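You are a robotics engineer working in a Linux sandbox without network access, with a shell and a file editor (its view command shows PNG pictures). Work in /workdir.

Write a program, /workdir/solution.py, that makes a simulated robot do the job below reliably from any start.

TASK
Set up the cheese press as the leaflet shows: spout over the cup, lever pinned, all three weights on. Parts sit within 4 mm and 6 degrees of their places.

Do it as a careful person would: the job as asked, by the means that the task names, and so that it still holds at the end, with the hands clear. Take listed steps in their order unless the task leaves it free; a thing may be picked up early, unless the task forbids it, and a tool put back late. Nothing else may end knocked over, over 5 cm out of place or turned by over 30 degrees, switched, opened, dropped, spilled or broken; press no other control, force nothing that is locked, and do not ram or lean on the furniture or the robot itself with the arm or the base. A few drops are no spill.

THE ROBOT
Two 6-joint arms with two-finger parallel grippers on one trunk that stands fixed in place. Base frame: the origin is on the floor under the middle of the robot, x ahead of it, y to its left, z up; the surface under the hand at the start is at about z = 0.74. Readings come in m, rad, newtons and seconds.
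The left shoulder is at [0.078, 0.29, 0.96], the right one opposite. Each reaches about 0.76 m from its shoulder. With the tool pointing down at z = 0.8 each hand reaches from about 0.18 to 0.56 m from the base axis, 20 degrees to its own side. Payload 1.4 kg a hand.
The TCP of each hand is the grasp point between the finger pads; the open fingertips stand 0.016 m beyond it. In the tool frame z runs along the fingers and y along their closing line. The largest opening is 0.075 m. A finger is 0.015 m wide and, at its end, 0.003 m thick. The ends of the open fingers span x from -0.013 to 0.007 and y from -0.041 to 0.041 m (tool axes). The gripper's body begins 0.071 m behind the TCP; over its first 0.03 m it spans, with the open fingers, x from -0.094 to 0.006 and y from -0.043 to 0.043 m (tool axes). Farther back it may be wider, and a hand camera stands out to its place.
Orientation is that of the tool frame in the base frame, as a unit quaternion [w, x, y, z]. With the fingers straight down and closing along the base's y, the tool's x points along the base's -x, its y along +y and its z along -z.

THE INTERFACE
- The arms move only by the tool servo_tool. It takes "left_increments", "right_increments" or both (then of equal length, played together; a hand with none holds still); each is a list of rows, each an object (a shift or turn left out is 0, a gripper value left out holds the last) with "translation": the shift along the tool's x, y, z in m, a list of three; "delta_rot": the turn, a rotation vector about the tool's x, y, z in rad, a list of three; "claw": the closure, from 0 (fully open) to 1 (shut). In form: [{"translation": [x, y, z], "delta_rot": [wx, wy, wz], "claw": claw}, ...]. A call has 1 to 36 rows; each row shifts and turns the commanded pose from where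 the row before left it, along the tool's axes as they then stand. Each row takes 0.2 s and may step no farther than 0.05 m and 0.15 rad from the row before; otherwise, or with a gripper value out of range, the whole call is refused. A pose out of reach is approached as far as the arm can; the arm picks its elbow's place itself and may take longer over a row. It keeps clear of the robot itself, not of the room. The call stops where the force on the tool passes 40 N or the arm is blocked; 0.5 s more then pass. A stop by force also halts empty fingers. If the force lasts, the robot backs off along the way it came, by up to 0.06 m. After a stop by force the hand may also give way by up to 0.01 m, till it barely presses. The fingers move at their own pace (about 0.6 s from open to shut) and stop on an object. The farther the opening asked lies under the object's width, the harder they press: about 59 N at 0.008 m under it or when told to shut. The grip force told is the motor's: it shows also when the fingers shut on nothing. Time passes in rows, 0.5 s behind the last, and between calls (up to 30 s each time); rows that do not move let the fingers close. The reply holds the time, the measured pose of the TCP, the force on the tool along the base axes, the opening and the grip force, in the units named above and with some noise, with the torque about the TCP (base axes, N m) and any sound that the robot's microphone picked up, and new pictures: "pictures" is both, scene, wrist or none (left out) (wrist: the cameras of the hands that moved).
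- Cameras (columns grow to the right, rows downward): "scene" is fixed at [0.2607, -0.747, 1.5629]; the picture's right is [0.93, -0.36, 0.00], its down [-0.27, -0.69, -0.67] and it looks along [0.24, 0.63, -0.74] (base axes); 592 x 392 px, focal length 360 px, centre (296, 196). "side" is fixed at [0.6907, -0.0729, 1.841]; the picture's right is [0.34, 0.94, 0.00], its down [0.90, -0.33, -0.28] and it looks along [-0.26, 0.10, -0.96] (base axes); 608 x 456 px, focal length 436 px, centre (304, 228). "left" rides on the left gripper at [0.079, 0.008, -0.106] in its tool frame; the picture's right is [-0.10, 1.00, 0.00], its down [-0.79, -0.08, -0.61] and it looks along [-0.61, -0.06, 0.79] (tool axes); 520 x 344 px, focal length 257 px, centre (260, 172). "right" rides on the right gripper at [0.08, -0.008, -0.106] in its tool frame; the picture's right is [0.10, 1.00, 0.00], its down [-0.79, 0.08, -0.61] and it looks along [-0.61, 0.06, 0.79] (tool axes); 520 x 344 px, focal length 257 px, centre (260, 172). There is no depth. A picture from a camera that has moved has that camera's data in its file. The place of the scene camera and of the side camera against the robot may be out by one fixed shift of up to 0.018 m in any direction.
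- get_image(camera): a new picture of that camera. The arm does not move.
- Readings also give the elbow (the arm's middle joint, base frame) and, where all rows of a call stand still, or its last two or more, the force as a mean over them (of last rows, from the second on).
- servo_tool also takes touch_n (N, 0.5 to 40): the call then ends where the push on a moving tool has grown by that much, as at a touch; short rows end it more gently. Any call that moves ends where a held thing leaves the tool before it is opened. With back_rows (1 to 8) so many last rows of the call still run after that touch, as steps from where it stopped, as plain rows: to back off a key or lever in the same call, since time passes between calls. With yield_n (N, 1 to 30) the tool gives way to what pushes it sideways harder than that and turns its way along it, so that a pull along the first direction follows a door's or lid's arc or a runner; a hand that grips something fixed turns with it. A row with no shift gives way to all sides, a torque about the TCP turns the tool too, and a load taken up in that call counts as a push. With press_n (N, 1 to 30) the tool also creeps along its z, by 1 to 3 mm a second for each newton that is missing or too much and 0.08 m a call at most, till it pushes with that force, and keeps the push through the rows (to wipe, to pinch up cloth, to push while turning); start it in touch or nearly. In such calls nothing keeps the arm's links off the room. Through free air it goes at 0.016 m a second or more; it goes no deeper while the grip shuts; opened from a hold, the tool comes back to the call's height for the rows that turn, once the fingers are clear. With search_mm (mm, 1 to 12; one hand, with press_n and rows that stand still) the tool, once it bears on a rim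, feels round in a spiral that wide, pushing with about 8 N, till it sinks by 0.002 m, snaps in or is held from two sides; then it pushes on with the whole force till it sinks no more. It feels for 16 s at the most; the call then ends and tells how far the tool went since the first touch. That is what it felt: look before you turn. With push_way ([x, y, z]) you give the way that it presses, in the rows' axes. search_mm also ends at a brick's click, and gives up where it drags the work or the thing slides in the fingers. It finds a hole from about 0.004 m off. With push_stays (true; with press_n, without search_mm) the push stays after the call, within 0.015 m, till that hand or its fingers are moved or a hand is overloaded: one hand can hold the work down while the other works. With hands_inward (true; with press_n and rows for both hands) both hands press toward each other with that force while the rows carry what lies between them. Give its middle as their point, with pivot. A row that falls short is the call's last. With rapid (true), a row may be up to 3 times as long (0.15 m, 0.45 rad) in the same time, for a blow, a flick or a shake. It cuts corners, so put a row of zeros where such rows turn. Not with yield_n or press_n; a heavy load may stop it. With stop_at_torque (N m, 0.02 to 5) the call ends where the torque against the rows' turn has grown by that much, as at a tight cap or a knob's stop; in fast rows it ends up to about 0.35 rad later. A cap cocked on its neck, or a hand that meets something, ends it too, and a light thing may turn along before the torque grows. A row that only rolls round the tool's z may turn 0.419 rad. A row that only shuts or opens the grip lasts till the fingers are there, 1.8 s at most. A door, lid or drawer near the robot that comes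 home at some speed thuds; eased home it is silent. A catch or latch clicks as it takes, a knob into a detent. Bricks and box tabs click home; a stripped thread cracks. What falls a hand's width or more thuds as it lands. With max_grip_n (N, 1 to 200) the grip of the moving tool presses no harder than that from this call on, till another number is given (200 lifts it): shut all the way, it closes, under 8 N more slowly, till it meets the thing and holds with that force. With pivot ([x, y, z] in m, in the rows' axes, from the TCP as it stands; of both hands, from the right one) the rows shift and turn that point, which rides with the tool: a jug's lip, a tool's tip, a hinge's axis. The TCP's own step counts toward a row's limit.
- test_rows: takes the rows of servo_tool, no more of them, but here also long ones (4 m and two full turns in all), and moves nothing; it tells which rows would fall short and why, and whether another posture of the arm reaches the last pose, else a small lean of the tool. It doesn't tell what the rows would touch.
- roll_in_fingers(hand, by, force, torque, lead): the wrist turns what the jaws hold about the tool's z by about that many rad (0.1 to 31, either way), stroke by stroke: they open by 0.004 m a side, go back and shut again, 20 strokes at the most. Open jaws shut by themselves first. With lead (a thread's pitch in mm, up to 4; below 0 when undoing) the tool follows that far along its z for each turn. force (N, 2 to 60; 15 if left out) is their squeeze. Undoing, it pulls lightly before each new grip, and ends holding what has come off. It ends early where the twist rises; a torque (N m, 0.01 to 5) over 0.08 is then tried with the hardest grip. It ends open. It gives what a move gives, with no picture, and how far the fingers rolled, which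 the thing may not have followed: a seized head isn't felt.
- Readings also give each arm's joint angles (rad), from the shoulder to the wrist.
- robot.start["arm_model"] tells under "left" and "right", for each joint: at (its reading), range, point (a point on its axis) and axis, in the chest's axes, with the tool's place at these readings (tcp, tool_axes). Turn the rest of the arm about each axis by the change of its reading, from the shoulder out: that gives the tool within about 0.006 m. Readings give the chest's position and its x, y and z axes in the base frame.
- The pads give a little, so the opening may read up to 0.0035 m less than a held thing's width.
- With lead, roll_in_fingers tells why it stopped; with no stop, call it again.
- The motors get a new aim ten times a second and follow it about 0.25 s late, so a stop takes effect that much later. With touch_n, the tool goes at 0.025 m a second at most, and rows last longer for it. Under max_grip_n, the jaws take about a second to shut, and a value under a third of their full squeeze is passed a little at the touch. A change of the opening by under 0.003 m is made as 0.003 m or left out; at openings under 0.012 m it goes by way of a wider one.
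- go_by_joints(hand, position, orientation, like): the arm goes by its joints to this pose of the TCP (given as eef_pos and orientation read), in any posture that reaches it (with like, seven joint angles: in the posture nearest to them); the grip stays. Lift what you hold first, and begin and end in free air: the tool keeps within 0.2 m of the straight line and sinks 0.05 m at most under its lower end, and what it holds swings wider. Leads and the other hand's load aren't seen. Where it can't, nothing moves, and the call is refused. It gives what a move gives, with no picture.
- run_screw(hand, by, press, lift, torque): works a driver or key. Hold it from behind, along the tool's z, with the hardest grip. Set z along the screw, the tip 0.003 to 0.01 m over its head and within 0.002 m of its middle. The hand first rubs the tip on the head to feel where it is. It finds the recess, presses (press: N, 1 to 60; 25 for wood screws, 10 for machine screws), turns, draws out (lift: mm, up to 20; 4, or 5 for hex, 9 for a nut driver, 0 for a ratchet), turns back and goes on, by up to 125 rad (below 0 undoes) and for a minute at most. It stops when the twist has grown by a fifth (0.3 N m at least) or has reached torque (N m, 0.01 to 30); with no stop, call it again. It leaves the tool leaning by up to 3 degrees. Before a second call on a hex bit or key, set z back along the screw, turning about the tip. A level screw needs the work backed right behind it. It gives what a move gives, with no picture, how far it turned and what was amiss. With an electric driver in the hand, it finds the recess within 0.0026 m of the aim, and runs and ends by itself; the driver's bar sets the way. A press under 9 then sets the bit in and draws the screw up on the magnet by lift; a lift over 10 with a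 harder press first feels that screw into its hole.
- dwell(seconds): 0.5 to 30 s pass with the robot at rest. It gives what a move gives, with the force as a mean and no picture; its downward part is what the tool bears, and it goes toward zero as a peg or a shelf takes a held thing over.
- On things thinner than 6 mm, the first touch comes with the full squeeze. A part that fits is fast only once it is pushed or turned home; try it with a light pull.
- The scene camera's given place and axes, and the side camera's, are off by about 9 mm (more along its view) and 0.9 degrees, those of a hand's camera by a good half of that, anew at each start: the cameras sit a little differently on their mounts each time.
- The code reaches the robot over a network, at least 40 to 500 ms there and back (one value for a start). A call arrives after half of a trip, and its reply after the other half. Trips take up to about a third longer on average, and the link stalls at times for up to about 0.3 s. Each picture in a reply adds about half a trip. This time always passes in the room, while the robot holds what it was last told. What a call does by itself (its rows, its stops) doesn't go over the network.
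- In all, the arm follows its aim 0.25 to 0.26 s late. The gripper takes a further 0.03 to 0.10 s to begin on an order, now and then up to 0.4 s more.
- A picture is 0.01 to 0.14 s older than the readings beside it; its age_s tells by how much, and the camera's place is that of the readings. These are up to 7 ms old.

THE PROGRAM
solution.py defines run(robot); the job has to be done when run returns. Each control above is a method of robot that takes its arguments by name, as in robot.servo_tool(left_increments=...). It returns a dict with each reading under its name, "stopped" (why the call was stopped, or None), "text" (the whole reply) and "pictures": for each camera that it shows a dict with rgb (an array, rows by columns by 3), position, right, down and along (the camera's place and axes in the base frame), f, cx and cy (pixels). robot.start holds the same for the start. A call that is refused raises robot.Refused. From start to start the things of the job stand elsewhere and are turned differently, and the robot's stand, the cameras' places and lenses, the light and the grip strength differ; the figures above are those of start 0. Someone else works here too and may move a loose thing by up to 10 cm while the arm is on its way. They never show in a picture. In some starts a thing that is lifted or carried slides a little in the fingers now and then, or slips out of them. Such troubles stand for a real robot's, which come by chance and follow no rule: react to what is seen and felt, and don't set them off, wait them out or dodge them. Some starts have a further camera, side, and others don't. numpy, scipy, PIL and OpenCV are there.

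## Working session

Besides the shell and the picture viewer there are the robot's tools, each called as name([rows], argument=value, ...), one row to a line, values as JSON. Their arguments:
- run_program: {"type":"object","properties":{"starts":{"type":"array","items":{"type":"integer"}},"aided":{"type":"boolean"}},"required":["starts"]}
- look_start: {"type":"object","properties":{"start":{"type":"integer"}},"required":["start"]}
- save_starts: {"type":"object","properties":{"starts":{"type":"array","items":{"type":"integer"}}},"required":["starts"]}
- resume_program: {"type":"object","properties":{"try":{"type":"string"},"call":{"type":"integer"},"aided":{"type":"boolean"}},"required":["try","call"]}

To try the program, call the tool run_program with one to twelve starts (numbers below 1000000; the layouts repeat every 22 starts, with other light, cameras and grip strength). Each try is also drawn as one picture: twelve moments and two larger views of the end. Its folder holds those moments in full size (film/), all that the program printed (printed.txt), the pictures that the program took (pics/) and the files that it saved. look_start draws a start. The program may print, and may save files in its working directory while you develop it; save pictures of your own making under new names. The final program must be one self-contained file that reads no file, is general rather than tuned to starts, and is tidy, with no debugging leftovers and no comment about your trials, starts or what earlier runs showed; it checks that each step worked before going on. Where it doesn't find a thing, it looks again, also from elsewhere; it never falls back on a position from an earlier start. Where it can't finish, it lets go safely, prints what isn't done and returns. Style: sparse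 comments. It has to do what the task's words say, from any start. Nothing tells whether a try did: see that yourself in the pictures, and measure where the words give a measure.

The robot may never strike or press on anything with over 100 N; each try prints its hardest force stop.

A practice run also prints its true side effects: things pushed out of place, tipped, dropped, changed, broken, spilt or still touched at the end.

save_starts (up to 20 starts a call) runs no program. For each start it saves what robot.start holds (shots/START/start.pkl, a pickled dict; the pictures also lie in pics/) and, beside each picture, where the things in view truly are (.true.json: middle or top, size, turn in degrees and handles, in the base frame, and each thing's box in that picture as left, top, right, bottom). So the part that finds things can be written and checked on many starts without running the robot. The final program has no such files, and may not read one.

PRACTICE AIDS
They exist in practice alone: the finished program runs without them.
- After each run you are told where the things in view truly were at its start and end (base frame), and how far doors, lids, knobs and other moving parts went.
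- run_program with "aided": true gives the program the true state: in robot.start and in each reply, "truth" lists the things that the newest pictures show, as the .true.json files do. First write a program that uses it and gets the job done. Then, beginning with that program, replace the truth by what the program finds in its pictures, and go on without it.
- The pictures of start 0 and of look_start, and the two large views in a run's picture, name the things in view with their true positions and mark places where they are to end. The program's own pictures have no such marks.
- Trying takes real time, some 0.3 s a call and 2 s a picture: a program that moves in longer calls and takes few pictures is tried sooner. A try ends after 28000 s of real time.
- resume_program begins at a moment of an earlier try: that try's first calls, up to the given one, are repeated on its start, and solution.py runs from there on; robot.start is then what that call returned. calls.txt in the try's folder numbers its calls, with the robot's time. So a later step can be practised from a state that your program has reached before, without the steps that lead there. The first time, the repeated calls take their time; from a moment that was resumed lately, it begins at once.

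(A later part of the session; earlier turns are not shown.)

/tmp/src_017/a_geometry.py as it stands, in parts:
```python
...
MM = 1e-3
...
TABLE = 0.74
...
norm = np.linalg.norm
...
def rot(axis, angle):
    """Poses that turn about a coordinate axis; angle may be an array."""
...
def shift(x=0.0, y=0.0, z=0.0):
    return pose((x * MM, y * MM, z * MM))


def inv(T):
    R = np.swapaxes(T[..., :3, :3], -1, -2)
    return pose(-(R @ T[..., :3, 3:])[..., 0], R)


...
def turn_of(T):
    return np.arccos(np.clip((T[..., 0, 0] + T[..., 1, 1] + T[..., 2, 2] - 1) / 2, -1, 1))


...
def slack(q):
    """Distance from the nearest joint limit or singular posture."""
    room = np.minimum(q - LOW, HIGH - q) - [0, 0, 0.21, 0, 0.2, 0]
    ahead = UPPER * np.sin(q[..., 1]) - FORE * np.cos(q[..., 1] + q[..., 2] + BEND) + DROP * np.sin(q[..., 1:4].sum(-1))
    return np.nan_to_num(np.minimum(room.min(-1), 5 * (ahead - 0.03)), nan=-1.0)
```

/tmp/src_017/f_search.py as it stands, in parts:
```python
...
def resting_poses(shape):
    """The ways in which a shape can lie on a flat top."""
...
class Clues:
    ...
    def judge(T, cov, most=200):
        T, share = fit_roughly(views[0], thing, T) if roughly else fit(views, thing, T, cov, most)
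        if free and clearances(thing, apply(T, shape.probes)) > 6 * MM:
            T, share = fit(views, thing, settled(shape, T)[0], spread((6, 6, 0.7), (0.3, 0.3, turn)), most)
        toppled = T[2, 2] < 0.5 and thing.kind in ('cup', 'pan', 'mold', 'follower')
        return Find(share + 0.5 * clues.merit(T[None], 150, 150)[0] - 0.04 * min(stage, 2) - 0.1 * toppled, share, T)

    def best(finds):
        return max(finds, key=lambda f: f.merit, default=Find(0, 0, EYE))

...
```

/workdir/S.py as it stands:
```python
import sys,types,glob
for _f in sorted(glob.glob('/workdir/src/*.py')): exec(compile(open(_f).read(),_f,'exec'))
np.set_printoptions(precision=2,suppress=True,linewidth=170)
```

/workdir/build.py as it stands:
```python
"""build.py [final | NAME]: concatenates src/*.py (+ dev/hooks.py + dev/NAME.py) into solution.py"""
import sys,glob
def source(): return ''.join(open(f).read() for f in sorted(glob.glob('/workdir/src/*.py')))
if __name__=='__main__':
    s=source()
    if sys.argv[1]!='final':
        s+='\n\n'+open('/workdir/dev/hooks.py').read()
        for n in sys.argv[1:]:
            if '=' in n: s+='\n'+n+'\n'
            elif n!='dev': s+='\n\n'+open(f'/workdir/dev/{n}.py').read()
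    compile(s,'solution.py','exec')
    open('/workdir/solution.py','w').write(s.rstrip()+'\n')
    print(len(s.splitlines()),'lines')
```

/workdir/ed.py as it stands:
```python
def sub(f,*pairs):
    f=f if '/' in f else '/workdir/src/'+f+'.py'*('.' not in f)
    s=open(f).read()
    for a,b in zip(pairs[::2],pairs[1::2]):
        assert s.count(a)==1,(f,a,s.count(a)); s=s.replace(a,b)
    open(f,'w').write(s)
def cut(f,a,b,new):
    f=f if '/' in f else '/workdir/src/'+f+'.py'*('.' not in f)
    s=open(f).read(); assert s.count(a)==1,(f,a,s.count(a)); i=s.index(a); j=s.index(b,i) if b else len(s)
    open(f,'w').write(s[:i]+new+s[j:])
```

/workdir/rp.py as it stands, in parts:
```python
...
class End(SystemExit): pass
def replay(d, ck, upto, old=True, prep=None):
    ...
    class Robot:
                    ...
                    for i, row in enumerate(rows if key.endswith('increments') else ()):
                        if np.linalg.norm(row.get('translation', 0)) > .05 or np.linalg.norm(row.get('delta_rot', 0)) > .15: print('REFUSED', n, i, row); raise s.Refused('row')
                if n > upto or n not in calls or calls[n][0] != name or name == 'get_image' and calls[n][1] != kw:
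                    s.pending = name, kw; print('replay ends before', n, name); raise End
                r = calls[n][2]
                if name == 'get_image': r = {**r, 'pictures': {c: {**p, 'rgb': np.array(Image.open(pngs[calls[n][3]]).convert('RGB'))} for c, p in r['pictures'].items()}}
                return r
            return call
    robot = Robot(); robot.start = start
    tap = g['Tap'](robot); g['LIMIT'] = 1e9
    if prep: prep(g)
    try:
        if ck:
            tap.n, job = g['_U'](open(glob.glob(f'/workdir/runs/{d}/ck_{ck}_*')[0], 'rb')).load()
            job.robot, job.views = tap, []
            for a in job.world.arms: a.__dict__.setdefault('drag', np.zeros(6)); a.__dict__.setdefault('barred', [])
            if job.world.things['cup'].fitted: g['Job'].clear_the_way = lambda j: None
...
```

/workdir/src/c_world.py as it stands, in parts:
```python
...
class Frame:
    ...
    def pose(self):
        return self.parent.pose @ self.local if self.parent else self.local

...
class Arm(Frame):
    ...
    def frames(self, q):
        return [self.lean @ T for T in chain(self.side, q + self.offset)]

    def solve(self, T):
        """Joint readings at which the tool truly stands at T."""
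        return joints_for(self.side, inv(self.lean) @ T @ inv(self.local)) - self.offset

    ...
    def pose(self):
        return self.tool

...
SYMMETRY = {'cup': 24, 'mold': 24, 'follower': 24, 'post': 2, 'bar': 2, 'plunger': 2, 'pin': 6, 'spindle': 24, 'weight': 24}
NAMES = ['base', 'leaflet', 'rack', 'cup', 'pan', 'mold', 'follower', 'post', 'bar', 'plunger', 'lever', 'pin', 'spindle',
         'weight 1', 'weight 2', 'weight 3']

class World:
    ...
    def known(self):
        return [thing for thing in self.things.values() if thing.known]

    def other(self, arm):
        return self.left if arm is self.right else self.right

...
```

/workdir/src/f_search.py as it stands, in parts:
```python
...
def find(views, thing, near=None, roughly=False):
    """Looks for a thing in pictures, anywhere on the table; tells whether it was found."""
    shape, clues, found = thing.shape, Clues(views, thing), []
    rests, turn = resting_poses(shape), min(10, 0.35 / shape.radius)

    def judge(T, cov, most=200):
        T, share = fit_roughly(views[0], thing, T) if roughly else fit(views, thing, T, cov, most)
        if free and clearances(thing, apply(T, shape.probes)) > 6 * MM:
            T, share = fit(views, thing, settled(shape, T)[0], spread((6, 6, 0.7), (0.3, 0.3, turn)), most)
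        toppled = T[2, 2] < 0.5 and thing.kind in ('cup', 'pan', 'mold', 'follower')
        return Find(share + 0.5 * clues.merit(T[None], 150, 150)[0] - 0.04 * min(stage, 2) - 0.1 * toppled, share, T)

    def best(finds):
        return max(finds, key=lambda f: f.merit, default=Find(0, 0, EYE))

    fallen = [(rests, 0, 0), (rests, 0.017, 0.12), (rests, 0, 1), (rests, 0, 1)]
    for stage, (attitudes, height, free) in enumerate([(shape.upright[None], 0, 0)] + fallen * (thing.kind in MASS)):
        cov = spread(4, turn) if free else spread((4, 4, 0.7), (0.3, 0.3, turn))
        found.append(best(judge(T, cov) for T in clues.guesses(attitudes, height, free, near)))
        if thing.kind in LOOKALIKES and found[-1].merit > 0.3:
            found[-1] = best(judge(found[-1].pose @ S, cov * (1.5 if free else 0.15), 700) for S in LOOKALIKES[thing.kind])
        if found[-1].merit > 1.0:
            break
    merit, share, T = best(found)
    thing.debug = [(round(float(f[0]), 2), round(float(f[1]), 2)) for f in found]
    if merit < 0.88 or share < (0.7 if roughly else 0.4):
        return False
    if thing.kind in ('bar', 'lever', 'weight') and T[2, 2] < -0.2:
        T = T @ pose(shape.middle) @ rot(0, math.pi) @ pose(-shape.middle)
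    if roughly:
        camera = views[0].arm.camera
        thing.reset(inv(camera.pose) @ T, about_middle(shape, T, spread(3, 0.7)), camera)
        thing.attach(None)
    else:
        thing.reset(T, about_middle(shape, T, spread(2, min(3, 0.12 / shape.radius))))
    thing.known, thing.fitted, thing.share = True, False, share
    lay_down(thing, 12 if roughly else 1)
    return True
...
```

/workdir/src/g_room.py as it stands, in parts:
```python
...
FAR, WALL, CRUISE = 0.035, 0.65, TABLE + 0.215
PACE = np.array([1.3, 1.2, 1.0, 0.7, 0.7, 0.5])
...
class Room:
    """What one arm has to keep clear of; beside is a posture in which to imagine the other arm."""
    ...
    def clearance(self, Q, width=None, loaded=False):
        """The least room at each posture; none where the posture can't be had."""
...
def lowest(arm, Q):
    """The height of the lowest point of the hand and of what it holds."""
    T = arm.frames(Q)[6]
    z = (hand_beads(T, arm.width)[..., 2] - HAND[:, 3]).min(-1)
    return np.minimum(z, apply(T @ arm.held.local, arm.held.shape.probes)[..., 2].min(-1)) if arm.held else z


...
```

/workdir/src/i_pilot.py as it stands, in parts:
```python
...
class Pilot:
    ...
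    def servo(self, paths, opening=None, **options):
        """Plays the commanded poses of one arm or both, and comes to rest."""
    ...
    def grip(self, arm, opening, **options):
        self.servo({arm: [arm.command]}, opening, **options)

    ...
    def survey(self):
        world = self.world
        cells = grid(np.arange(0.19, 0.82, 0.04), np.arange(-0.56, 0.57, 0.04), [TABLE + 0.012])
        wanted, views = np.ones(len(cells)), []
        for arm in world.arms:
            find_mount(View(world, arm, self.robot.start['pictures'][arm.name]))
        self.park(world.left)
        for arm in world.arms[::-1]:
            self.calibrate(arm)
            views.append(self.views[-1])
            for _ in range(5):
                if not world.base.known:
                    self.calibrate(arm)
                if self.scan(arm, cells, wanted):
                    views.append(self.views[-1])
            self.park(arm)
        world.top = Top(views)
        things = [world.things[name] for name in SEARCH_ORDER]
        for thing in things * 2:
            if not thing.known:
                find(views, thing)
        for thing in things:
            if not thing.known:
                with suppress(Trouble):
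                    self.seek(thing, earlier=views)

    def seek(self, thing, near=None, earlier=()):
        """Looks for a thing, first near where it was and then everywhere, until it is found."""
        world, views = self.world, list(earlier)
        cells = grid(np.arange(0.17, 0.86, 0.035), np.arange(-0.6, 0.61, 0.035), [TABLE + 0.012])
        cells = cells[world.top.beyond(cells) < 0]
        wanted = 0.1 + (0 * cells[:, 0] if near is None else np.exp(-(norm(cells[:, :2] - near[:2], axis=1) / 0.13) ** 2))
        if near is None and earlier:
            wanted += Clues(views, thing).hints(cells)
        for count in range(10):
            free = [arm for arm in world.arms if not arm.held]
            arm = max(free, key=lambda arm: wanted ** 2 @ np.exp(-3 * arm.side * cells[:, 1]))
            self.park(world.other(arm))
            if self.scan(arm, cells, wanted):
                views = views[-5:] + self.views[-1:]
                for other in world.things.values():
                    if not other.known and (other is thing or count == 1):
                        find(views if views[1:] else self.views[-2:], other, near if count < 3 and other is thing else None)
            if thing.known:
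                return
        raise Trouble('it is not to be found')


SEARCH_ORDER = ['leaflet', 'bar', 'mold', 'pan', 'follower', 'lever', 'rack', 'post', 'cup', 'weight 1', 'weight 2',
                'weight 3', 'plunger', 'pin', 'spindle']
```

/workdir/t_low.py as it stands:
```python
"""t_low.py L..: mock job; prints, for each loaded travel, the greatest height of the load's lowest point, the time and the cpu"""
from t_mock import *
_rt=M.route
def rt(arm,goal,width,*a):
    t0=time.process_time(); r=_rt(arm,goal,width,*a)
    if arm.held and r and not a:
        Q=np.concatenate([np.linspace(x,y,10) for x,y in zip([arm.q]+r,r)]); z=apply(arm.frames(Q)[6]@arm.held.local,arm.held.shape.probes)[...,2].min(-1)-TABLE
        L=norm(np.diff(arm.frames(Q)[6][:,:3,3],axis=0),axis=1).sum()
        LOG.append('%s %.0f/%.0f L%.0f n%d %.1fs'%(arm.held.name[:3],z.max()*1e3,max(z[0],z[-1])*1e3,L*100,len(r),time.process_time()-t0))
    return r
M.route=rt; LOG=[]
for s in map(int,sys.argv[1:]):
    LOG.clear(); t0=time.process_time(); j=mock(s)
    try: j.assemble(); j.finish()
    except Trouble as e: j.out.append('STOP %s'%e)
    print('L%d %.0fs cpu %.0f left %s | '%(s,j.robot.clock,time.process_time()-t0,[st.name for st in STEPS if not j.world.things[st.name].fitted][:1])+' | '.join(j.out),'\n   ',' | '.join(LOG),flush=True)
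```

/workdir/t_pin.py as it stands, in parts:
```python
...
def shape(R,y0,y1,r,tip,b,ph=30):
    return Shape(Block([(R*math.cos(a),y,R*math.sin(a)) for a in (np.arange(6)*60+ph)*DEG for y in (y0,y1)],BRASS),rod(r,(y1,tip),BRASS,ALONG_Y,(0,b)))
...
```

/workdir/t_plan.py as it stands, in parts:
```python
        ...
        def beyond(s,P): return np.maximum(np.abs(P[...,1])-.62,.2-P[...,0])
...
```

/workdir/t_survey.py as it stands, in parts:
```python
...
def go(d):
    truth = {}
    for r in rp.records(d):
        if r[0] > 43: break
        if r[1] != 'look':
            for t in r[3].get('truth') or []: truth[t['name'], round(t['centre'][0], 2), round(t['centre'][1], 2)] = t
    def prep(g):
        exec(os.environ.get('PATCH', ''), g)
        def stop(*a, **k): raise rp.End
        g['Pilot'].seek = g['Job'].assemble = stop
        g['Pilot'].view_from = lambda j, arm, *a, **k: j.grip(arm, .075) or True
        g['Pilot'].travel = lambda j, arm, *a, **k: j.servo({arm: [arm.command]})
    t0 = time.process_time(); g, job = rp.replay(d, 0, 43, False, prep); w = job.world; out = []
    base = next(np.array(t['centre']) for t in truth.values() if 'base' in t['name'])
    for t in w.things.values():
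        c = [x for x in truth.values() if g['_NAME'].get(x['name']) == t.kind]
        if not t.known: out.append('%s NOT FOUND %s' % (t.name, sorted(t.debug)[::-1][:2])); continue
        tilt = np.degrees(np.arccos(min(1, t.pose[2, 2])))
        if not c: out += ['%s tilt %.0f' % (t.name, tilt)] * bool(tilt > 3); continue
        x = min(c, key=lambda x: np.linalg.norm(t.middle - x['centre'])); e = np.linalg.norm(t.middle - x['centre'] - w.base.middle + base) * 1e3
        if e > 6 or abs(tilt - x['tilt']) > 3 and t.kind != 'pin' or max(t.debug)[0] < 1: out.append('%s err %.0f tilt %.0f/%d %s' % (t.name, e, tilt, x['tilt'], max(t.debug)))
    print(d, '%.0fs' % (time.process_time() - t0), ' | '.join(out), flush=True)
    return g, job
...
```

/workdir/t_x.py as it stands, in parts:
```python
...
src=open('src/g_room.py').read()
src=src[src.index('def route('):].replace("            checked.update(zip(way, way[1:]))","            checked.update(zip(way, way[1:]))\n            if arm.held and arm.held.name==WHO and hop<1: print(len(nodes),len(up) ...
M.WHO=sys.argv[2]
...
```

```bash
cd /workdir && python - <<'E'
from ed import *
cut('g_room', 'def route(', None, '''class Router:
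    """Finds a free way for an arm to a posture."""

    def __init__(self, arm, goal, width, margin):
        self.arm, self.width, self.margin, self.room = arm, width, margin, Room(arm)
        self.ends = np.array([arm.q, goal])
        self.given = self.room.clearance(self.ends, width, True)

    def spare(self, Q, margin):
        """How much more room there is than is needed; near the ends, as much as they have will do."""
        away = norm((Q[:, None] - self.ends) * PACE, axis=2)
        return self.room.clearance(Q, self.width, True) - np.minimum((self.given - 1.5 * MM + 0.06 * away).min(1), margin)

    def tightest(self, a, b, margin):
        Q = np.linspace(a, b, 3 + int(norm((b - a) * PACE) / 0.03))
        spare = self.spare(Q, margin)
        return spare.min(), Q[spare.argmin()]

    def clear(self, a, b, margin=None):
        return self.tightest(a, b, margin or self.margin)[0] > 0

    def stairs(self, q):
        arm, stairs = self.arm, [q]
        tool = arm.frames(q)[6]
        while lowest(arm, stairs[-1]) < CRUISE and len(stairs) < 9:
            tool = shift(z=40) @ tool
            higher = arm.solve(tool)
            if slack(higher) < 0.08:
                higher = stairs[-1] - [0, 0.08, 0, 0, 0, 0]
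                tool = arm.frames(higher)[6]
            if not self.clear(stairs[-1], higher):
                break
            stairs.append(higher)
        return stairs

    def connect(self, up, down, nodes, toll, margin):
        """The cheapest way from one flight of stairs to the other; toll is what a step costs at each height."""
        nodes, last = nodes[slack(nodes) > 0.1], len(up) + len(down) - 1
        nodes = np.r_[up, down[::-1], nodes[self.spare(nodes, margin) > 3 * MM][:400]]
        tolls, length = toll(lowest(self.arm, nodes)), cdist(nodes * PACE, nodes * PACE) + 1e-9
        cost, sure = (0.05 + length + length ** 2) * (tolls + tolls[:, None]), np.zeros(length.shape, bool)
        for k in range(last):
            sure[k + 1, k] = sure[k, k + 1] = k + 1 != len(up)
        for _ in range(60):
            before, way = dijkstra(cost, indices=0, return_predecessors=True)[1], [last]
            while way[-1] > 0:
                way.append(before[way[-1]])
            if way[-1] < 0:
                return None
            for a, b in zip(way, way[1:]):
                spare, q = (1, None) if sure[a, b] else self.tightest(nodes[a], nodes[b], margin)
                sure[a, b] = sure[b, a] = spare > 0
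                if spare <= 0:
                    off = (((nodes - q) * PACE) ** 2).sum(1)
                    along = (off[:, None] - off + length ** 2) / (2 * length)
                    t = np.clip(along, 0, length)
                    cost[~sure & (off[:, None] - 2 * t * along + t * t < (0.02 + min(-2.5 * spare, 0.12)) ** 2)] = np.inf
            if sure[way[:-1], way[1:]].all():
                return self.straightened(list(nodes[way[::-1]]), toll, margin)

    def straightened(self, way, toll, margin):
        def price(*stops):
            Q = np.concatenate([np.linspace(a, b, 8) for a, b in zip(stops, stops[1:])])
            return norm(np.diff(Q, axis=0) * PACE, axis=1) @ toll(lowest(self.arm, Q[1:]))

        for k in range(len(way) - 2, 0, -1):
            a, via, b = way[k - 1:k + 2]
            if price(a, b) < 1.1 * price(a, via, b) and self.clear(a, b, margin):
                del way[k]
        return way[1:]

    def route(self):
        """Postures to pass, or None. The hand goes over everything, but keeps a load low where all is known."""
        arm, world, (start, goal), way, n = self.arm, self.arm.world, self.ends, None, 800
        A, B = arm.frames(self.ends)[6]
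        if norm(A[:3, 3] - B[:3, 3]) < 0.08 and turn_of(inv(A) @ B) < 0.7 and self.clear(start, goal):
            return [goal]
        up, down, random = self.stairs(start), self.stairs(goal), world.random
        if arm.held and len(world.known()) == len(NAMES):
            T = arm.frames(start + random.uniform(-0.1, 1.1, (n, 1)).clip(0, 1) * (goal - start))[6]
            T[:, :2, 3] += random.normal(0, 0.09, (n, 2))
            T[:, 2, 3] += TABLE + 0.035 + 0.24 * random.random(n) ** 1.7 - lowest(arm, arm.solve(T))
            nodes = arm.solve(T[world.top.beyond(T[:, :3, 3]) < -0.05])
            way = self.connect(up, down, nodes, lambda z: 1 + ((z - TABLE) / 0.07) ** 2, 0.024)
        if not way and self.clear(up[-1], down[-1]):
            way = up[1:] + down[::-1]
        if not way:
            nodes = up[-1] + random.uniform(-0.2, 1.2, (n, 1)) * (down[-1] - up[-1])
            nodes += random.normal(0, 0.55, (n, 6)) * random.random((n, 1)) ** 0.7
            way = self.connect(up, down, nodes, lambda z: 0.5 + np.clip((CRUISE - z) / 0.06, 0, 3), self.margin)
        return way


def route(arm, goal, width):
    return Router(arm, goal, width, 0.016).route() or Router(arm, goal, width, 0.008).route()
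''')
E
export OMP_NUM_THREADS=1 OPENBLAS_NUM_THREADS=1; (python t_low.py 12 0 8 > /tmp/a.txt 2>&1 &  python t_low.py 11 7 1 > /tmp/b.txt 2>&1; wait); cat /tmp/a.txt /tmp/b.txt
```

```text
L12 693s cpu 33 left [] |  
    cup 46/45 L15 n1 0.3s | pan 86/77 L39 n4 0.5s | mol 131/79 L42 n3 0.8s | fol 145/133 L40 n5 0.6s | pos 82/70 L26 n4 0.4s | bar 100/100 L37 n2 0.5s | bar 250/230 L30 n3 0.5s | plu 53/45 L29 n2 0.3s | plu 213/180 L35 n2 1.0s | lev 240/240 L35 n3 0.2s | lev 243/240 L27 n2 0.2s | pin 176/176 L30 n3 0.3s | spi 233/219 L31 n2 0.3s | wei 280/280 L61 n6 0.8s | wei 297/280 L67 n3 0.4s | wei 295/280 L55 n2 0.8s
L0 620s cpu 36 left [] |  
    cup 45/45 L12 n2 0.2s | pan 88/77 L48 n4 0.6s | mol 104/79 L51 n6 1.1s | fol 159/133 L31 n5 0.7s | pos 100/70 L51 n4 0.8s | bar 265/230 L47 n5 0.5s | plu 225/180 L61 n4 1.4s | lev 275/230 L52 n4 0.5s | pin 108/108 L34 n5 0.2s | pin 191/176 L40 n4 0.4s | spi 234/219 L37 n5 0.4s | wei 280/280 L59 n6 0.6s | wei 329/280 L46 n3 1.0s | wei 280/280 L36 n3 1.1s
L8 644s cpu 32 left [] |  
    cup 52/45 L20 n2 0.2s | pan 106/77 L49 n6 0.6s | mol 184/79 L44 n4 1.6s | fol 159/133 L36 n5 0.8s | pos 82/70 L43 n3 0.6s | bar 240/230 L49 n4 0.6s | plu 201/180 L55 n6 1.0s | lev 255/230 L44 n6 0.7s | pin 216/176 L42 n5 0.4s | spi 232/219 L31 n4 0.4s | wei 283/280 L60 n3 1.3s | wei 280/280 L59 n9 0.7s | wei 294/280 L44 n3 0.5s
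L11 685s cpu 37 left [] |  
    cup 46/45 L15 n1 0.3s | pan 106/77 L55 n5 0.7s | mol 138/79 L55 n4 1.2s | fol 161/133 L33 n4 0.6s | pos 102/70 L25 n4 0.6s | bar 248/48 L88 n11 1.7s | bar 243/230 L33 n6 0.7s | plu 211/180 L35 n3 0.7s | lev 209/209 L35 n3 0.3s | lev 248/230 L37 n3 0.5s | pin 176/176 L41 n5 0.3s | spi 243/219 L50 n4 0.4s | wei 280/280 L55 n6 0.6s | wei 295/280 L39 n2 1.0s | wei 291/280 L44 n2 0.9s
L7 731s cpu 40 left [] |  
    cup 45/45 L14 n1 0.3s | pan 111/77 L46 n3 0.6s | mol 247/79 L68 n10 1.7s | fol 161/133 L29 n2 0.8s | pos 102/70 L44 n5 0.8s | bar 84/84 L22 n2 0.4s | bar 270/230 L42 n5 0.6s | plu 210/180 L46 n5 0.7s | lev 243/226 L58 n6 1.2s | lev 236/230 L28 n3 0.3s | pin 43/43 L12 n1 0.1s | pin 176/176 L29 n2 0.5s | spi 45/45 L47 n3 0.3s | spi 232/219 L40 n3 0.4s | wei 302/280 L61 n2 0.6s | wei 280/280 L48 n3 0.8s | wei 292/280 L51 n2 1.0s
L1 674s cpu 35 left [] |  
    cup 47/45 L19 n1 0.3s | pan 88/77 L47 n3 0.4s | mol 131/79 L44 n4 1.1s | fol 145/133 L32 n3 0.7s | pos 110/70 L25 n3 0.5s | bar 143/143 L35 n2 0.3s | bar 242/230 L24 n3 0.6s | plu 199/180 L59 n4 1.0s | lev 172/172 L23 n3 0.2s | lev 252/230 L52 n4 0.8s | pin 180/176 L33 n3 0.5s | spi 241/219 L52 n3 0.4s | wei 280/280 L69 n6 0.5s | wei 280/280 L40 n6 0.4s | wei 299/280 L46 n3 0.8s
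```

```bash
cd /workdir && cat > t_sv2.py <<'E'
import t_survey, sys, pickle, numpy as np
for d in sys.argv[1:]:
    g, job = t_survey.go(d)
    print('     ', ' '.join('%s %.2f/%.2f' % (t.name[:3], *max(t.debug)) for t in job.world.things.values() if t.known and t.kind not in ('base', 'leaflet', 'weight', 'lever', 'bar', 'rack', 'mold')), flush=True)
E
export OMP_NUM_THREADS=1 OPENBLAS_NUM_THREADS=1; A=$(cd runs; ls -d 016_*); B=$(cd runs; ls -d 017_*); (RP=/tmp/rp1 python t_sv2.py $A > /tmp/a.txt 2>&1 &  RP=/tmp/rp2 python t_sv2.py $B > /tmp/b.txt 2>&1; wait); cat /tmp/a.txt /tmp/b.txt | grep -v "replay ends"
```

```text
016_start111 20s 
      cup 1.25/0.66 pan 1.44/0.71 fol 1.46/0.79 pos 1.12/0.57 plu 1.30/0.83 pin 1.41/0.72 spi 1.52/0.86
Traceback (most recent call last):
  File "/workdir/t_sv2.py", line 3, in <module>
    g, job = t_survey.go(d)
             ~~~~~~~~~~~^^^
  File "/workdir/t_survey.py", line 19, in go
    if not t.known: out.append('%s NOT FOUND %s' % (t.name, sorted(t.debug)[::-1][:2])); continue
                                                                   ^^^^^^^
AttributeError: 'Thing' object has no attribute 'debug'
017_start113 27s cup err 1 tilt 0/0 (0.97, 0.48) | follower err 6 tilt 0/0 (1.26, 0.68) | weight 3 err 1 tilt 0/0 (0.95, 0.56)
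      cup 0.97/0.48 pan 1.31/0.65 fol 1.26/0.68 pos 1.31/0.70 plu 1.10/0.57 pin 1.34/0.65 spi 1.30/0.71
017_start115 18s 
      cup 1.19/0.56 pan 1.26/0.60 fol 1.29/0.77 pos 1.11/0.73 plu 1.29/0.69 pin 1.29/0.60 spi 1.50/0.84
017_start117 28s post err 7 tilt 0/0 (1.21, 0.74) | lever err 8 tilt 0/0 (1.4, 0.97) | pin err 535 tilt 0/0 (1.08, 0.41) | spindle NOT FOUND [(0.62, 0.34), (0.53, 0.53)]
      cup 1.17/0.60 pan 1.31/0.67 fol 1.38/0.79 pos 1.21/0.74 plu 1.25/0.70 pin 1.08/0.41
017_start120 18s 
      cup 1.32/0.70 pan 1.35/0.69 fol 1.35/0.78 pos 1.33/0.75 plu 1.35/0.77 pin 1.31/0.64 spi 1.35/0.71
017_start121 18s follower err 10 tilt 0/0 (1.39, 0.81) | post err 8 tilt 0/0 (1.27, 0.8) | bar err 11 tilt 0/0 (1.47, 0.88) | plunger err 9 tilt 0/0 (1.24, 0.72) | lever err 9 tilt 0/0 (1.49, 0.92) | spindle err 6 tilt 0/0 (1.13, 0.68) | weight 1 err 9 tilt 0/0 (1.32, 0.86) | weight 2 err 11 tilt 0/0 (1.32, 0.9) | weight 3 err 10 tilt 0/0 (1.15, 0.81)
      cup 1.11/0.54 pan 1.21/0.58 fol 1.39/0.81 pos 1.27/0.80 plu 1.24/0.72 pin 1.31/0.62 spi 1.13/0.68
Traceback (most recent call last):
  File "/workdir/t_sv2.py", line 3, in <module>
    g, job = t_survey.go(d)
             ~~~~~~~~~~~^^^
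  File "/workdir/t_survey.py", line 19, in go
    if not t.known: out.append('%s NOT FOUND %s' % (t.name, sorted(t.debug)[::-1][:2])); continue
                                                                   ^^^^^^^
AttributeError: 'Thing' object has no attribute 'debug'
```

```bash
cd /workdir && grep "replay ends" /tmp/a.txt /tmp/b.txt | tail; tail -5 /tmp/rp1/log.txt | cut -c1-200; for d in runs/016_* runs/017_*; do echo $d $(grep -m1 "find leaflet" $d/log.txt | cut -c1-12); done; head -40 runs/017_start122/log.txt | cut -c1-150
```

```text
/tmp/a.txt:replay ends before 9 get_image
/tmp/b.txt:replay ends before 11 get_image
   3    6.6   find base True [568.7  18.7 844. ] tilt 0 (-5.3 2.7 0.0) 1.18/0.82 
   4   11.1     grip right 75.0 -> 75.1 mm 0 N 
   6   14.5     grip right 75.0 -> 75.1 mm 0 N 
   8   20.9     grip right 75.0 -> 75.1 mm 0 N 
runs/016_start111 43 95.7
runs/016_start112
runs/016_start114 43 103.6
runs/016_start116 43 111.5
runs/016_start118 43 92.6
runs/016_start119 43 113.1
runs/016_start125 43 93.6
runs/016_start126 43 102.9
runs/016_start128 43 106.2
runs/016_start130 43 92.8
runs/017_start113 43 93.6
runs/017_start115 43 102.2
runs/017_start117 43 99.3
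runs/017_start120 43 103.6
runs/017_start121 43 109.3
runs/017_start122 44 118.9
runs/017_start124 44 109.5
runs/017_start127 43 103.7
runs/017_start129 43 96.8
runs/017_start131 43 116.7
   1    3.7     travel left (0.290 0.439 1.032) pitch 11 
   2    8.0     travel right (0.398 -0.083 1.029) pitch 16 
   3    8.0   find base True [554.2 116.3 844. ] tilt 0 (1.2 -11.7 -0.0) 1.22/0.85 
   4   13.2     travel right (0.479 0.031 1.070) pitch 37 
   6   20.0     travel right (0.572 -0.006 1.034) pitch 42 
   8   27.3     travel right (0.442 0.059 1.045) pitch 51 
  11   36.4     travel right (0.491 -0.040 1.018) pitch 40 
  12   36.4   calibrated right dq [ 0.1  0.2  0.   3.2 -2.2 -0.9] t [  6.8 -12.   -4.1] base (-10.8 -4.3 0.7) [2.1s]
  13   42.0     travel right (0.341 -0.228 0.987) pitch 6 
  14   42.0     look r bas:71(-12.0 -3.3 0.8) 
  15   45.5     travel right (0.318 -0.493 0.988) pitch 9 
  16   45.5     look r  
  17   50.0     travel right (0.241 -0.209 0.991) pitch 1 
  18   50.0     look r  
  19   53.7     travel right (0.315 0.073 0.987) pitch 18 
  20   53.7     look r bas:85(-11.8 -3.1 0.8) 
  21   60.2     travel right (0.465 -0.520 0.998) pitch 18 
  22   60.2     look r  
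  23   64.2     travel right (0.286 -0.438 1.029) pitch 9 
  24   67.6     travel left (0.467 0.228 1.013) pitch 17 
  26   72.6     travel left (0.557 0.231 1.028) pitch 36 
  28   76.1     travel left (0.353 0.133 1.016) pitch 28 
  30   81.8     travel left (0.411 0.095 1.009) pitch 25 
  32   86.6     travel left (0.409 0.086 1.027) pitch 50 
  33   86.6   calibrated left dq [-0.3  0.   0.3  3.3  0.7  1.1] t [ 8.7 -9.3 -2. ] base (-3.9 -5.1 0.3) [1.6s]
  34   91.4     travel left (0.347 0.374 0.985) pitch 1 
  35   91.4     look l bas:88(-4.0 -5.1 0.3) 
  36   94.5     travel left (0.217 0.217 0.991) pitch 10 
  37   94.5     look l bas:85(-4.0 -5.1 0.3) 
  38  100.6     travel left (0.440 0.388 0.991) pitch 3 
  39  100.6     look l bas:88(-4.0 -5.1 0.3) 
  40  107.0     travel left (0.474 0.365 0.987) pitch 19 
  41  107.0     look l bas:86(-4.2 -5.1 0.3) 
  42  113.4     travel left (0.495 -0.006 1.010) pitch 42 
  43  113.4     look l bas:88(-4.1 -5.1 0.3) 
  44  118.9     travel left (0.285 0.425 1.029) pitch 7 
  44  118.9   find leaflet True [819.8  87.5 873.5] tilt 1  1.58/0.94 
  44  118.9   find bar True [ 390.4 -215.5  749. ] tilt 0 (-7.6 -5.5 0.0) 1.40/0.85 
  44  118.9   find mold True [499.8 393.  769.4] tilt 0 (-5.2 -5.0 -0.6) 1.26/0.77 
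  44  118.9   find pan True [310.6 369.7 749.6] tilt 0 (-6.4 -6.3 -0.4) 1.28/0.66 
```

```bash
cd /workdir && python - <<'E'
from ed import *
sub('./rp.py', "robot = Robot(); robot.start = start", "robot = Robot(); robot.start, robot.calls = start, calls")
sub('./t_survey.py', """        g['Pilot'].view_from = lambda j, arm, *a, **k: j.grip(arm, .075) or True
        g['Pilot'].travel = lambda j, arm, *a, **k: j.servo({arm: [arm.command]})
""", """        g['Pilot'].view_from = g['Pilot'].travel = lambda *a, **k: True
        def catch_up(j):
            tap = g['_tap']
            while tap.n < last and tap.robot.calls[tap.n + 1][0] == 'servo_tool':
                arm = j.world.left if 'left_increments' in tap.robot.calls[tap.n + 1][1] else j.world.right
                j.servo({arm: [arm.command]})
        snap, find = g['Pilot'].snap, g['find']
        g['Pilot'].snap = lambda j, arm: catch_up(j) or snap(j, arm)
        g['Pilot'].park = lambda j, arm: catch_up(j)
""", "    truth = {}\n", """    truth = {}; last = min([int(l.split()[0]) for l in open(f'/workdir/runs/{d}/log.txt') if 'find leaflet' in l], default=0)
    if not last: return None, None
""", "r[0] > 43", "r[0] > last", "rp.replay(d, 0, 43,", "rp.replay(d, 0, last,")
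sub('./t_sv2.py', "    print(", "    if job: print(")
E
export OMP_NUM_THREADS=1 OPENBLAS_NUM_THREADS=1; A=$(cd runs; ls -d 016_*); B=$(cd runs; ls -d 017_*); (RP=/tmp/rp1 python t_sv2.py $A > /tmp/a.txt 2>&1 &  RP=/tmp/rp2 python t_sv2.py $B > /tmp/b.txt 2>&1; wait); cat /tmp/a.txt /tmp/b.txt
```

```text
016_start111 19s 
      cup 1.25/0.66 pan 1.44/0.71 fol 1.46/0.79 pos 1.12/0.57 plu 1.30/0.83 pin 1.41/0.72 spi 1.52/0.86
016_start114 21s 
      cup 1.27/0.61 pan 1.26/0.65 fol 1.43/0.81 pos 1.35/0.75 plu 1.06/0.65 pin 1.27/0.61 spi 1.10/0.57
016_start116 25s spindle err 6 tilt 0/0 (1.36, 0.8)
      cup 1.00/0.44 pan 1.22/0.59 fol 1.41/0.79 pos 1.06/0.59 plu 1.13/0.71 pin 1.36/0.65 spi 1.36/0.80
016_start118 20s 
      cup 1.41/0.74 pan 1.31/0.72 fol 1.43/0.84 pos 1.35/0.80 plu 1.28/0.77 pin 1.59/0.86 spi 1.52/0.80
016_start119 20s cup err 9 tilt 0/0 (1.18, 0.51) | follower err 7 tilt 0/0 (1.21, 0.76) | post err 8 tilt 0/0 (1.29, 0.72) | bar err 8 tilt 0/0 (1.41, 0.79) | plunger err 7 tilt 0/0 (1.25, 0.7) | lever err 7 tilt 0/0 (1.41, 0.88) | weight 1 err 9 tilt 0/0 (1.27, 0.93) | weight 2 err 7 tilt 0/0 (1.27, 0.8) | weight 3 err 8 tilt 0/0 (1.17, 0.77)
      cup 1.18/0.51 pan 1.19/0.49 fol 1.21/0.76 pos 1.29/0.72 plu 1.25/0.70 pin 1.33/0.63 spi 1.16/0.54
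016_start125 19s follower err 6 tilt 0/0 (1.43, 0.82) | post err 9 tilt 0/0 (1.34, 0.8) | plunger err 8 tilt 0/0 (1.09, 0.65) | lever err 6 tilt 0/0 (1.44, 0.92) | weight 1 err 6 tilt 0/0 (1.39, 0.95)
      cup 1.22/0.61 pan 1.24/0.66 fol 1.43/0.82 pos 1.34/0.80 plu 1.09/0.65 pin 1.32/0.69 spi 1.24/0.64
016_start126 24s post err 3 tilt 91/92 (0.94, 0.83) | spindle err 2 tilt 50/46 (1.03, 0.51)
      cup 1.24/0.64 pan 1.30/0.62 fol 1.29/0.76 pos 0.94/0.83 plu 1.19/0.71 pin 1.36/0.69 spi 1.03/0.51
016_start128 21s 
      cup 1.18/0.53 pan 1.30/0.65 fol 1.35/0.71 pos 1.13/0.82 plu 1.04/0.59 pin 1.26/0.65 spi 1.48/0.83
016_start130 19s bar err 6 tilt 0/0 (1.39, 0.8) | spindle err 8 tilt 0/0 (1.29, 0.74) | weight 2 err 7 tilt 0/0 (1.22, 0.9)
      cup 1.28/0.69 pan 1.44/0.72 fol 1.41/0.76 pos 1.37/0.80 plu 1.28/0.76 pin 1.44/0.71 spi 1.29/0.74
017_start113 26s cup err 1 tilt 0/0 (0.97, 0.48) | follower err 6 tilt 0/0 (1.26, 0.68) | weight 3 err 1 tilt 0/0 (0.95, 0.56)
      cup 0.97/0.48 pan 1.31/0.65 fol 1.26/0.68 pos 1.31/0.70 plu 1.10/0.57 pin 1.34/0.65 spi 1.30/0.71
017_start115 19s 
      cup 1.19/0.56 pan 1.26/0.60 fol 1.29/0.77 pos 1.11/0.73 plu 1.29/0.69 pin 1.29/0.60 spi 1.50/0.84
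017_start117 28s post err 7 tilt 0/0 (1.21, 0.74) | lever err 8 tilt 0/0 (1.4, 0.97) | pin err 535 tilt 0/0 (1.08, 0.41) | spindle NOT FOUND [(0.62, 0.34), (0.53, 0.53)]
      cup 1.17/0.60 pan 1.31/0.67 fol 1.38/0.79 pos 1.21/0.74 plu 1.25/0.70 pin 1.08/0.41
017_start120 18s 
      cup 1.32/0.70 pan 1.35/0.69 fol 1.35/0.78 pos 1.33/0.75 plu 1.35/0.77 pin 1.31/0.64 spi 1.35/0.71
017_start121 18s follower err 10 tilt 0/0 (1.39, 0.81) | post err 8 tilt 0/0 (1.27, 0.8) | bar err 11 tilt 0/0 (1.47, 0.88) | plunger err 9 tilt 0/0 (1.24, 0.72) | lever err 9 tilt 0/0 (1.49, 0.92) | spindle err 6 tilt 0/0 (1.13, 0.68) | weight 1 err 9 tilt 0/0 (1.32, 0.86) | weight 2 err 11 tilt 0/0 (1.32, 0.9) | weight 3 err 10 tilt 0/0 (1.15, 0.81)
      cup 1.11/0.54 pan 1.21/0.58 fol 1.39/0.81 pos 1.27/0.80 plu 1.24/0.72 pin 1.31/0.62 spi 1.13/0.68
017_start122 19s follower err 7 tilt 0/0 (1.3, 0.71) | pin err 9 tilt 0/0 (1.39, 0.78)
      cup 1.08/0.51 pan 1.28/0.66 fol 1.30/0.71 pos 1.32/0.81 plu 1.30/0.81 pin 1.39/0.78 spi 1.42/0.77
017_start124 18s 
      cup 1.36/0.69 pan 1.24/0.60 fol 1.37/0.79 pos 1.34/0.78 plu 1.14/0.67 pin 1.36/0.71 spi 1.30/0.66
017_start127 19s pin err 7 tilt 0/0 (1.25, 0.64)
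      cup 1.27/0.58 pan 1.25/0.61 fol 1.38/0.79 pos 1.20/0.67 plu 1.27/0.74 pin 1.25/0.64 spi 1.22/0.72
017_start129 19s 
      cup 1.07/0.55 pan 1.17/0.53 fol 1.28/0.72 pos 1.25/0.69 plu 1.11/0.65 pin 1.26/0.53 spi 1.35/0.78
017_start131 25s leaflet NOT FOUND [(0.8, 0.27)] | pan err 4 tilt 180/0 (1.2, 0.74)
      cup 1.18/0.61 pan 1.20/0.74 fol 1.31/0.75 pos 1.00/0.46 plu 1.02/0.61 pin 1.40/0.64 spi 1.32/0.71
```

```bash
cd /workdir && python - <<'E'
from ed import *
sub('f_search', """        if found[-1].merit > 1.0:
            break
""", """        if found[-1].pose[2, 2] < -0.9:
            found.append(judge(found[-1].pose @ over, cov))
        if best(found).merit > (1.25 if thing.kind == 'spindle' else 1.0):
            break
""", """    rests, turn = resting_poses(shape), min(10, 0.35 / shape.radius)
""", """    rests, turn = resting_poses(shape), min(10, 0.35 / shape.radius)
    over = pose(shape.middle) @ rot(1 if thing.kind == 'pan' else 0, math.pi) @ pose(-shape.middle)
""", "        T = T @ pose(shape.middle) @ rot(0, math.pi) @ pose(-shape.middle)\n", "        T = T @ over\n",
"if merit < 0.88 or share < (0.7 if roughly else 0.4):", "if merit < max(0.88, 1.38 - share) or share < (0.7 if roughly else 0.4):")
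sub('i_pilot', """                for other in world.things.values():
                    if not other.known and (other is thing or count == 1):
                        find(views if views[1:] else self.views[-2:], other, near if count < 3 and other is thing else None)
""", """                for other in world.things.values():
                    if not other.known:
                        find(views if views[1:] else self.views[-2:], other, near if count < 3 and other is thing else None)
""", """        things = [world.things[name] for name in SEARCH_ORDER]
""", """        things = list(world.things.values())
""")
cut('i_pilot', "\n\nSEARCH_ORDER = [", None, "")
sub('c_world', """NAMES = ['base', 'leaflet', 'rack', 'cup', 'pan', 'mold', 'follower', 'post', 'bar', 'plunger', 'lever', 'pin', 'spindle',
         'weight 1', 'weight 2', 'weight 3']""", """NAMES = ['base', 'leaflet', 'bar', 'mold', 'pan', 'follower', 'lever', 'rack', 'post', 'cup', 'weight 1', 'weight 2',
         'weight 3', 'plunger', 'spindle', 'pin']  # in the order of searching: what a thing may be mistaken for comes first""")
E
tail -5 src/i_pilot.py; export OMP_NUM_THREADS=1 OPENBLAS_NUM_THREADS=1; A=$(cd runs; ls -d 016_*); B=$(cd runs; ls -d 017_*); (RP=/tmp/rp1 python t_sv2.py $A > /tmp/a.txt 2>&1 &  RP=/tmp/rp2 python t_sv2.py $B > /tmp/b.txt 2>&1; wait); cat /tmp/a.txt /tmp/b.txt | cut -c1-250
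```

```text
                    if not other.known:
                        find(views if views[1:] else self.views[-2:], other, near if count < 3 and other is thing else None)
            if thing.known:
                return
        raise Trouble('it is not to be found')
016_start111 18s 
      pan 1.44/0.71 fol 1.46/0.79 pos 1.12/0.57 cup 1.25/0.66 plu 1.30/0.83 spi 1.51/0.85 pin 1.41/0.73
016_start114 25s 
      pan 1.26/0.65 fol 1.43/0.81 pos 1.35/0.75 cup 1.27/0.61 plu 1.06/0.65 spi 1.08/0.58 pin 1.26/0.60
016_start116 25s spindle err 6 tilt 0/0 (1.36, 0.8)
      pan 1.22/0.59 fol 1.41/0.79 pos 1.06/0.59 cup 1.00/0.44 plu 1.13/0.71 spi 1.36/0.80 pin 1.35/0.64
016_start118 20s 
      pan 1.31/0.72 fol 1.43/0.84 pos 1.35/0.80 cup 1.41/0.74 plu 1.28/0.77 spi 1.53/0.80 pin 1.59/0.86
016_start119 25s bar err 8 tilt 0/0 (1.41, 0.79) | follower err 7 tilt 0/0 (1.21, 0.76) | lever err 7 tilt 0/0 (1.41, 0.88) | post err 8 tilt 0/0 (1.29, 0.72) | cup err 9 tilt 0/0 (1.18, 0.51) | weight 1 err 9 tilt 0/0 (1.27, 0.93) | weight 2 err 7 t
      pan 1.19/0.49 fol 1.21/0.76 pos 1.29/0.72 cup 1.18/0.51 plu 1.25/0.70 spi 1.25/0.66 pin 1.27/0.58
016_start125 19s follower err 6 tilt 0/0 (1.43, 0.82) | lever err 6 tilt 0/0 (1.44, 0.92) | post err 9 tilt 0/0 (1.34, 0.8) | weight 1 err 6 tilt 0/0 (1.39, 0.95) | plunger err 8 tilt 0/0 (1.09, 0.65) | spindle err 7 tilt 0/0 (1.29, 0.66)
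      pan 1.24/0.66 fol 1.43/0.82 pos 1.34/0.80 cup 1.22/0.61 plu 1.09/0.65 spi 1.29/0.66 pin 1.32/0.70
016_start126 28s post err 3 tilt 91/92 (0.94, 0.83) | spindle err 2 tilt 50/46 (1.09, 0.57)
      pan 1.30/0.62 fol 1.29/0.76 pos 0.94/0.83 cup 1.24/0.64 plu 1.19/0.71 spi 1.09/0.57 pin 1.36/0.70
016_start128 21s 
      pan 1.30/0.65 fol 1.35/0.71 pos 1.13/0.82 cup 1.18/0.53 plu 1.04/0.59 spi 1.48/0.83 pin 1.26/0.64
016_start130 18s bar err 6 tilt 0/0 (1.39, 0.8) | weight 2 err 7 tilt 0/0 (1.22, 0.9) | spindle err 8 tilt 0/0 (1.3, 0.74)
      pan 1.44/0.72 fol 1.41/0.76 pos 1.37/0.80 cup 1.28/0.69 plu 1.28/0.76 spi 1.30/0.74 pin 1.44/0.71
017_start113 26s follower err 6 tilt 0/0 (1.26, 0.68) | cup err 1 tilt 0/0 (0.97, 0.48) | weight 3 err 1 tilt 0/0 (0.95, 0.56)
      pan 1.31/0.65 fol 1.26/0.68 pos 1.31/0.70 cup 0.97/0.48 plu 1.10/0.57 spi 1.31/0.71 pin 1.34/0.65
017_start115 19s 
      pan 1.26/0.60 fol 1.29/0.77 pos 1.11/0.73 cup 1.19/0.56 plu 1.29/0.69 spi 1.49/0.84 pin 1.29/0.60
017_start117 24s lever err 8 tilt 0/0 (1.4, 0.97) | post err 7 tilt 0/0 (1.21, 0.74)
      pan 1.31/0.67 fol 1.38/0.79 pos 1.21/0.74 cup 1.17/0.60 plu 1.25/0.70 spi 1.24/0.64 pin 1.32/0.76
017_start120 18s 
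      pan 1.35/0.69 fol 1.35/0.78 pos 1.33/0.75 cup 1.32/0.70 plu 1.35/0.77 spi 1.35/0.71 pin 1.32/0.66
017_start121 23s bar err 11 tilt 0/0 (1.47, 0.88) | follower err 10 tilt 0/0 (1.39, 0.81) | lever err 9 tilt 0/0 (1.49, 0.92) | post err 8 tilt 0/0 (1.27, 0.8) | weight 1 err 9 tilt 0/0 (1.32, 0.86) | weight 2 err 11 tilt 0/0 (1.32, 0.9) | weight 3 e
      pan 1.21/0.58 fol 1.39/0.81 pos 1.27/0.80 cup 1.11/0.54 plu 1.24/0.72 spi 1.14/0.70 pin 1.31/0.62
017_start122 19s follower err 7 tilt 0/0 (1.3, 0.71) | pin err 9 tilt 0/0 (1.39, 0.78)
      pan 1.28/0.66 fol 1.30/0.71 pos 1.32/0.81 cup 1.08/0.51 plu 1.30/0.81 spi 1.41/0.76 pin 1.39/0.78
017_start124 18s pin err 6 tilt 0/0 (1.37, 0.74)
      pan 1.24/0.60 fol 1.37/0.79 pos 1.34/0.78 cup 1.36/0.69 plu 1.14/0.67 spi 1.30/0.67 pin 1.37/0.74
017_start127 25s pin err 7 tilt 0/0 (1.25, 0.64)
      pan 1.25/0.61 fol 1.38/0.79 pos 1.20/0.67 cup 1.27/0.58 plu 1.27/0.74 spi 1.22/0.71 pin 1.25/0.64
017_start129 19s 
      pan 1.17/0.53 fol 1.28/0.72 pos 1.25/0.69 cup 1.07/0.55 plu 1.11/0.65 spi 1.35/0.78 pin 1.34/0.61
017_start131 33s leaflet NOT FOUND [(0.75, 0.19)] | post err 3 tilt 0/0 (0.97, 0.44)
      pan 1.33/0.76 fol 1.31/0.75 pos 0.97/0.44 cup 1.19/0.61 plu 1.02/0.62 spi 1.32/0.71 pin 1.40/0.66
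```

```bash
cd /workdir && export OMP_NUM_THREADS=1 OPENBLAS_NUM_THREADS=1; (python t_mock.py 0 2 4 6 8 10 12 14 16 18 20 > /tmp/a.txt 2>&1 &  python t_mock.py 1 3 5 7 9 11 13 15 17 19 21 > /tmp/b.txt 2>&1; wait); cat /tmp/a.txt /tmp/b.txt | cut -c1-400
```

```text
L0 620s cpu 38 left [] | 
L2 699s cpu 32 left [] | 
L4 668s cpu 37 left [] | 
L6 757s cpu 39 left [] | ASIDE weight 3
L8 644s cpu 33 left [] | 
L10 737s cpu 40 left [] | 
L12 693s cpu 34 left [] | 
L14 689s cpu 43 left [] | 
L16 762s cpu 34 left [] | 
L18 769s cpu 44 left [] | 
L20 705s cpu 29 left [] | 
L1 674s cpu 36 left [] | 
L3 654s cpu 34 left [] | 
L5 652s cpu 37 left [] | 
L7 731s cpu 40 left [] | 
L9 720s cpu 39 left [] | 
L11 685s cpu 40 left [] | 
L13 318s cpu 16 left ['plunger'] | TROUBLE plunger: no way to grip it @advance | SEEK plunger | STOP plunger: no way to grip it
L15 762s cpu 33 left [] | ASIDE spindle
L17 665s cpu 37 left [] | 
L19 650s cpu 37 left [] | 
L21 679s cpu 36 left [] | 
```

```bash
cd /workdir && python build.py dev LIMIT=1600 && rm -rf /tmp/src_018 && cp -r src /tmp/src_018; df -h /workdir | tail -1
```

```text
2632 lines
/dev/vda        252G  4.0G   78G   5% /
```

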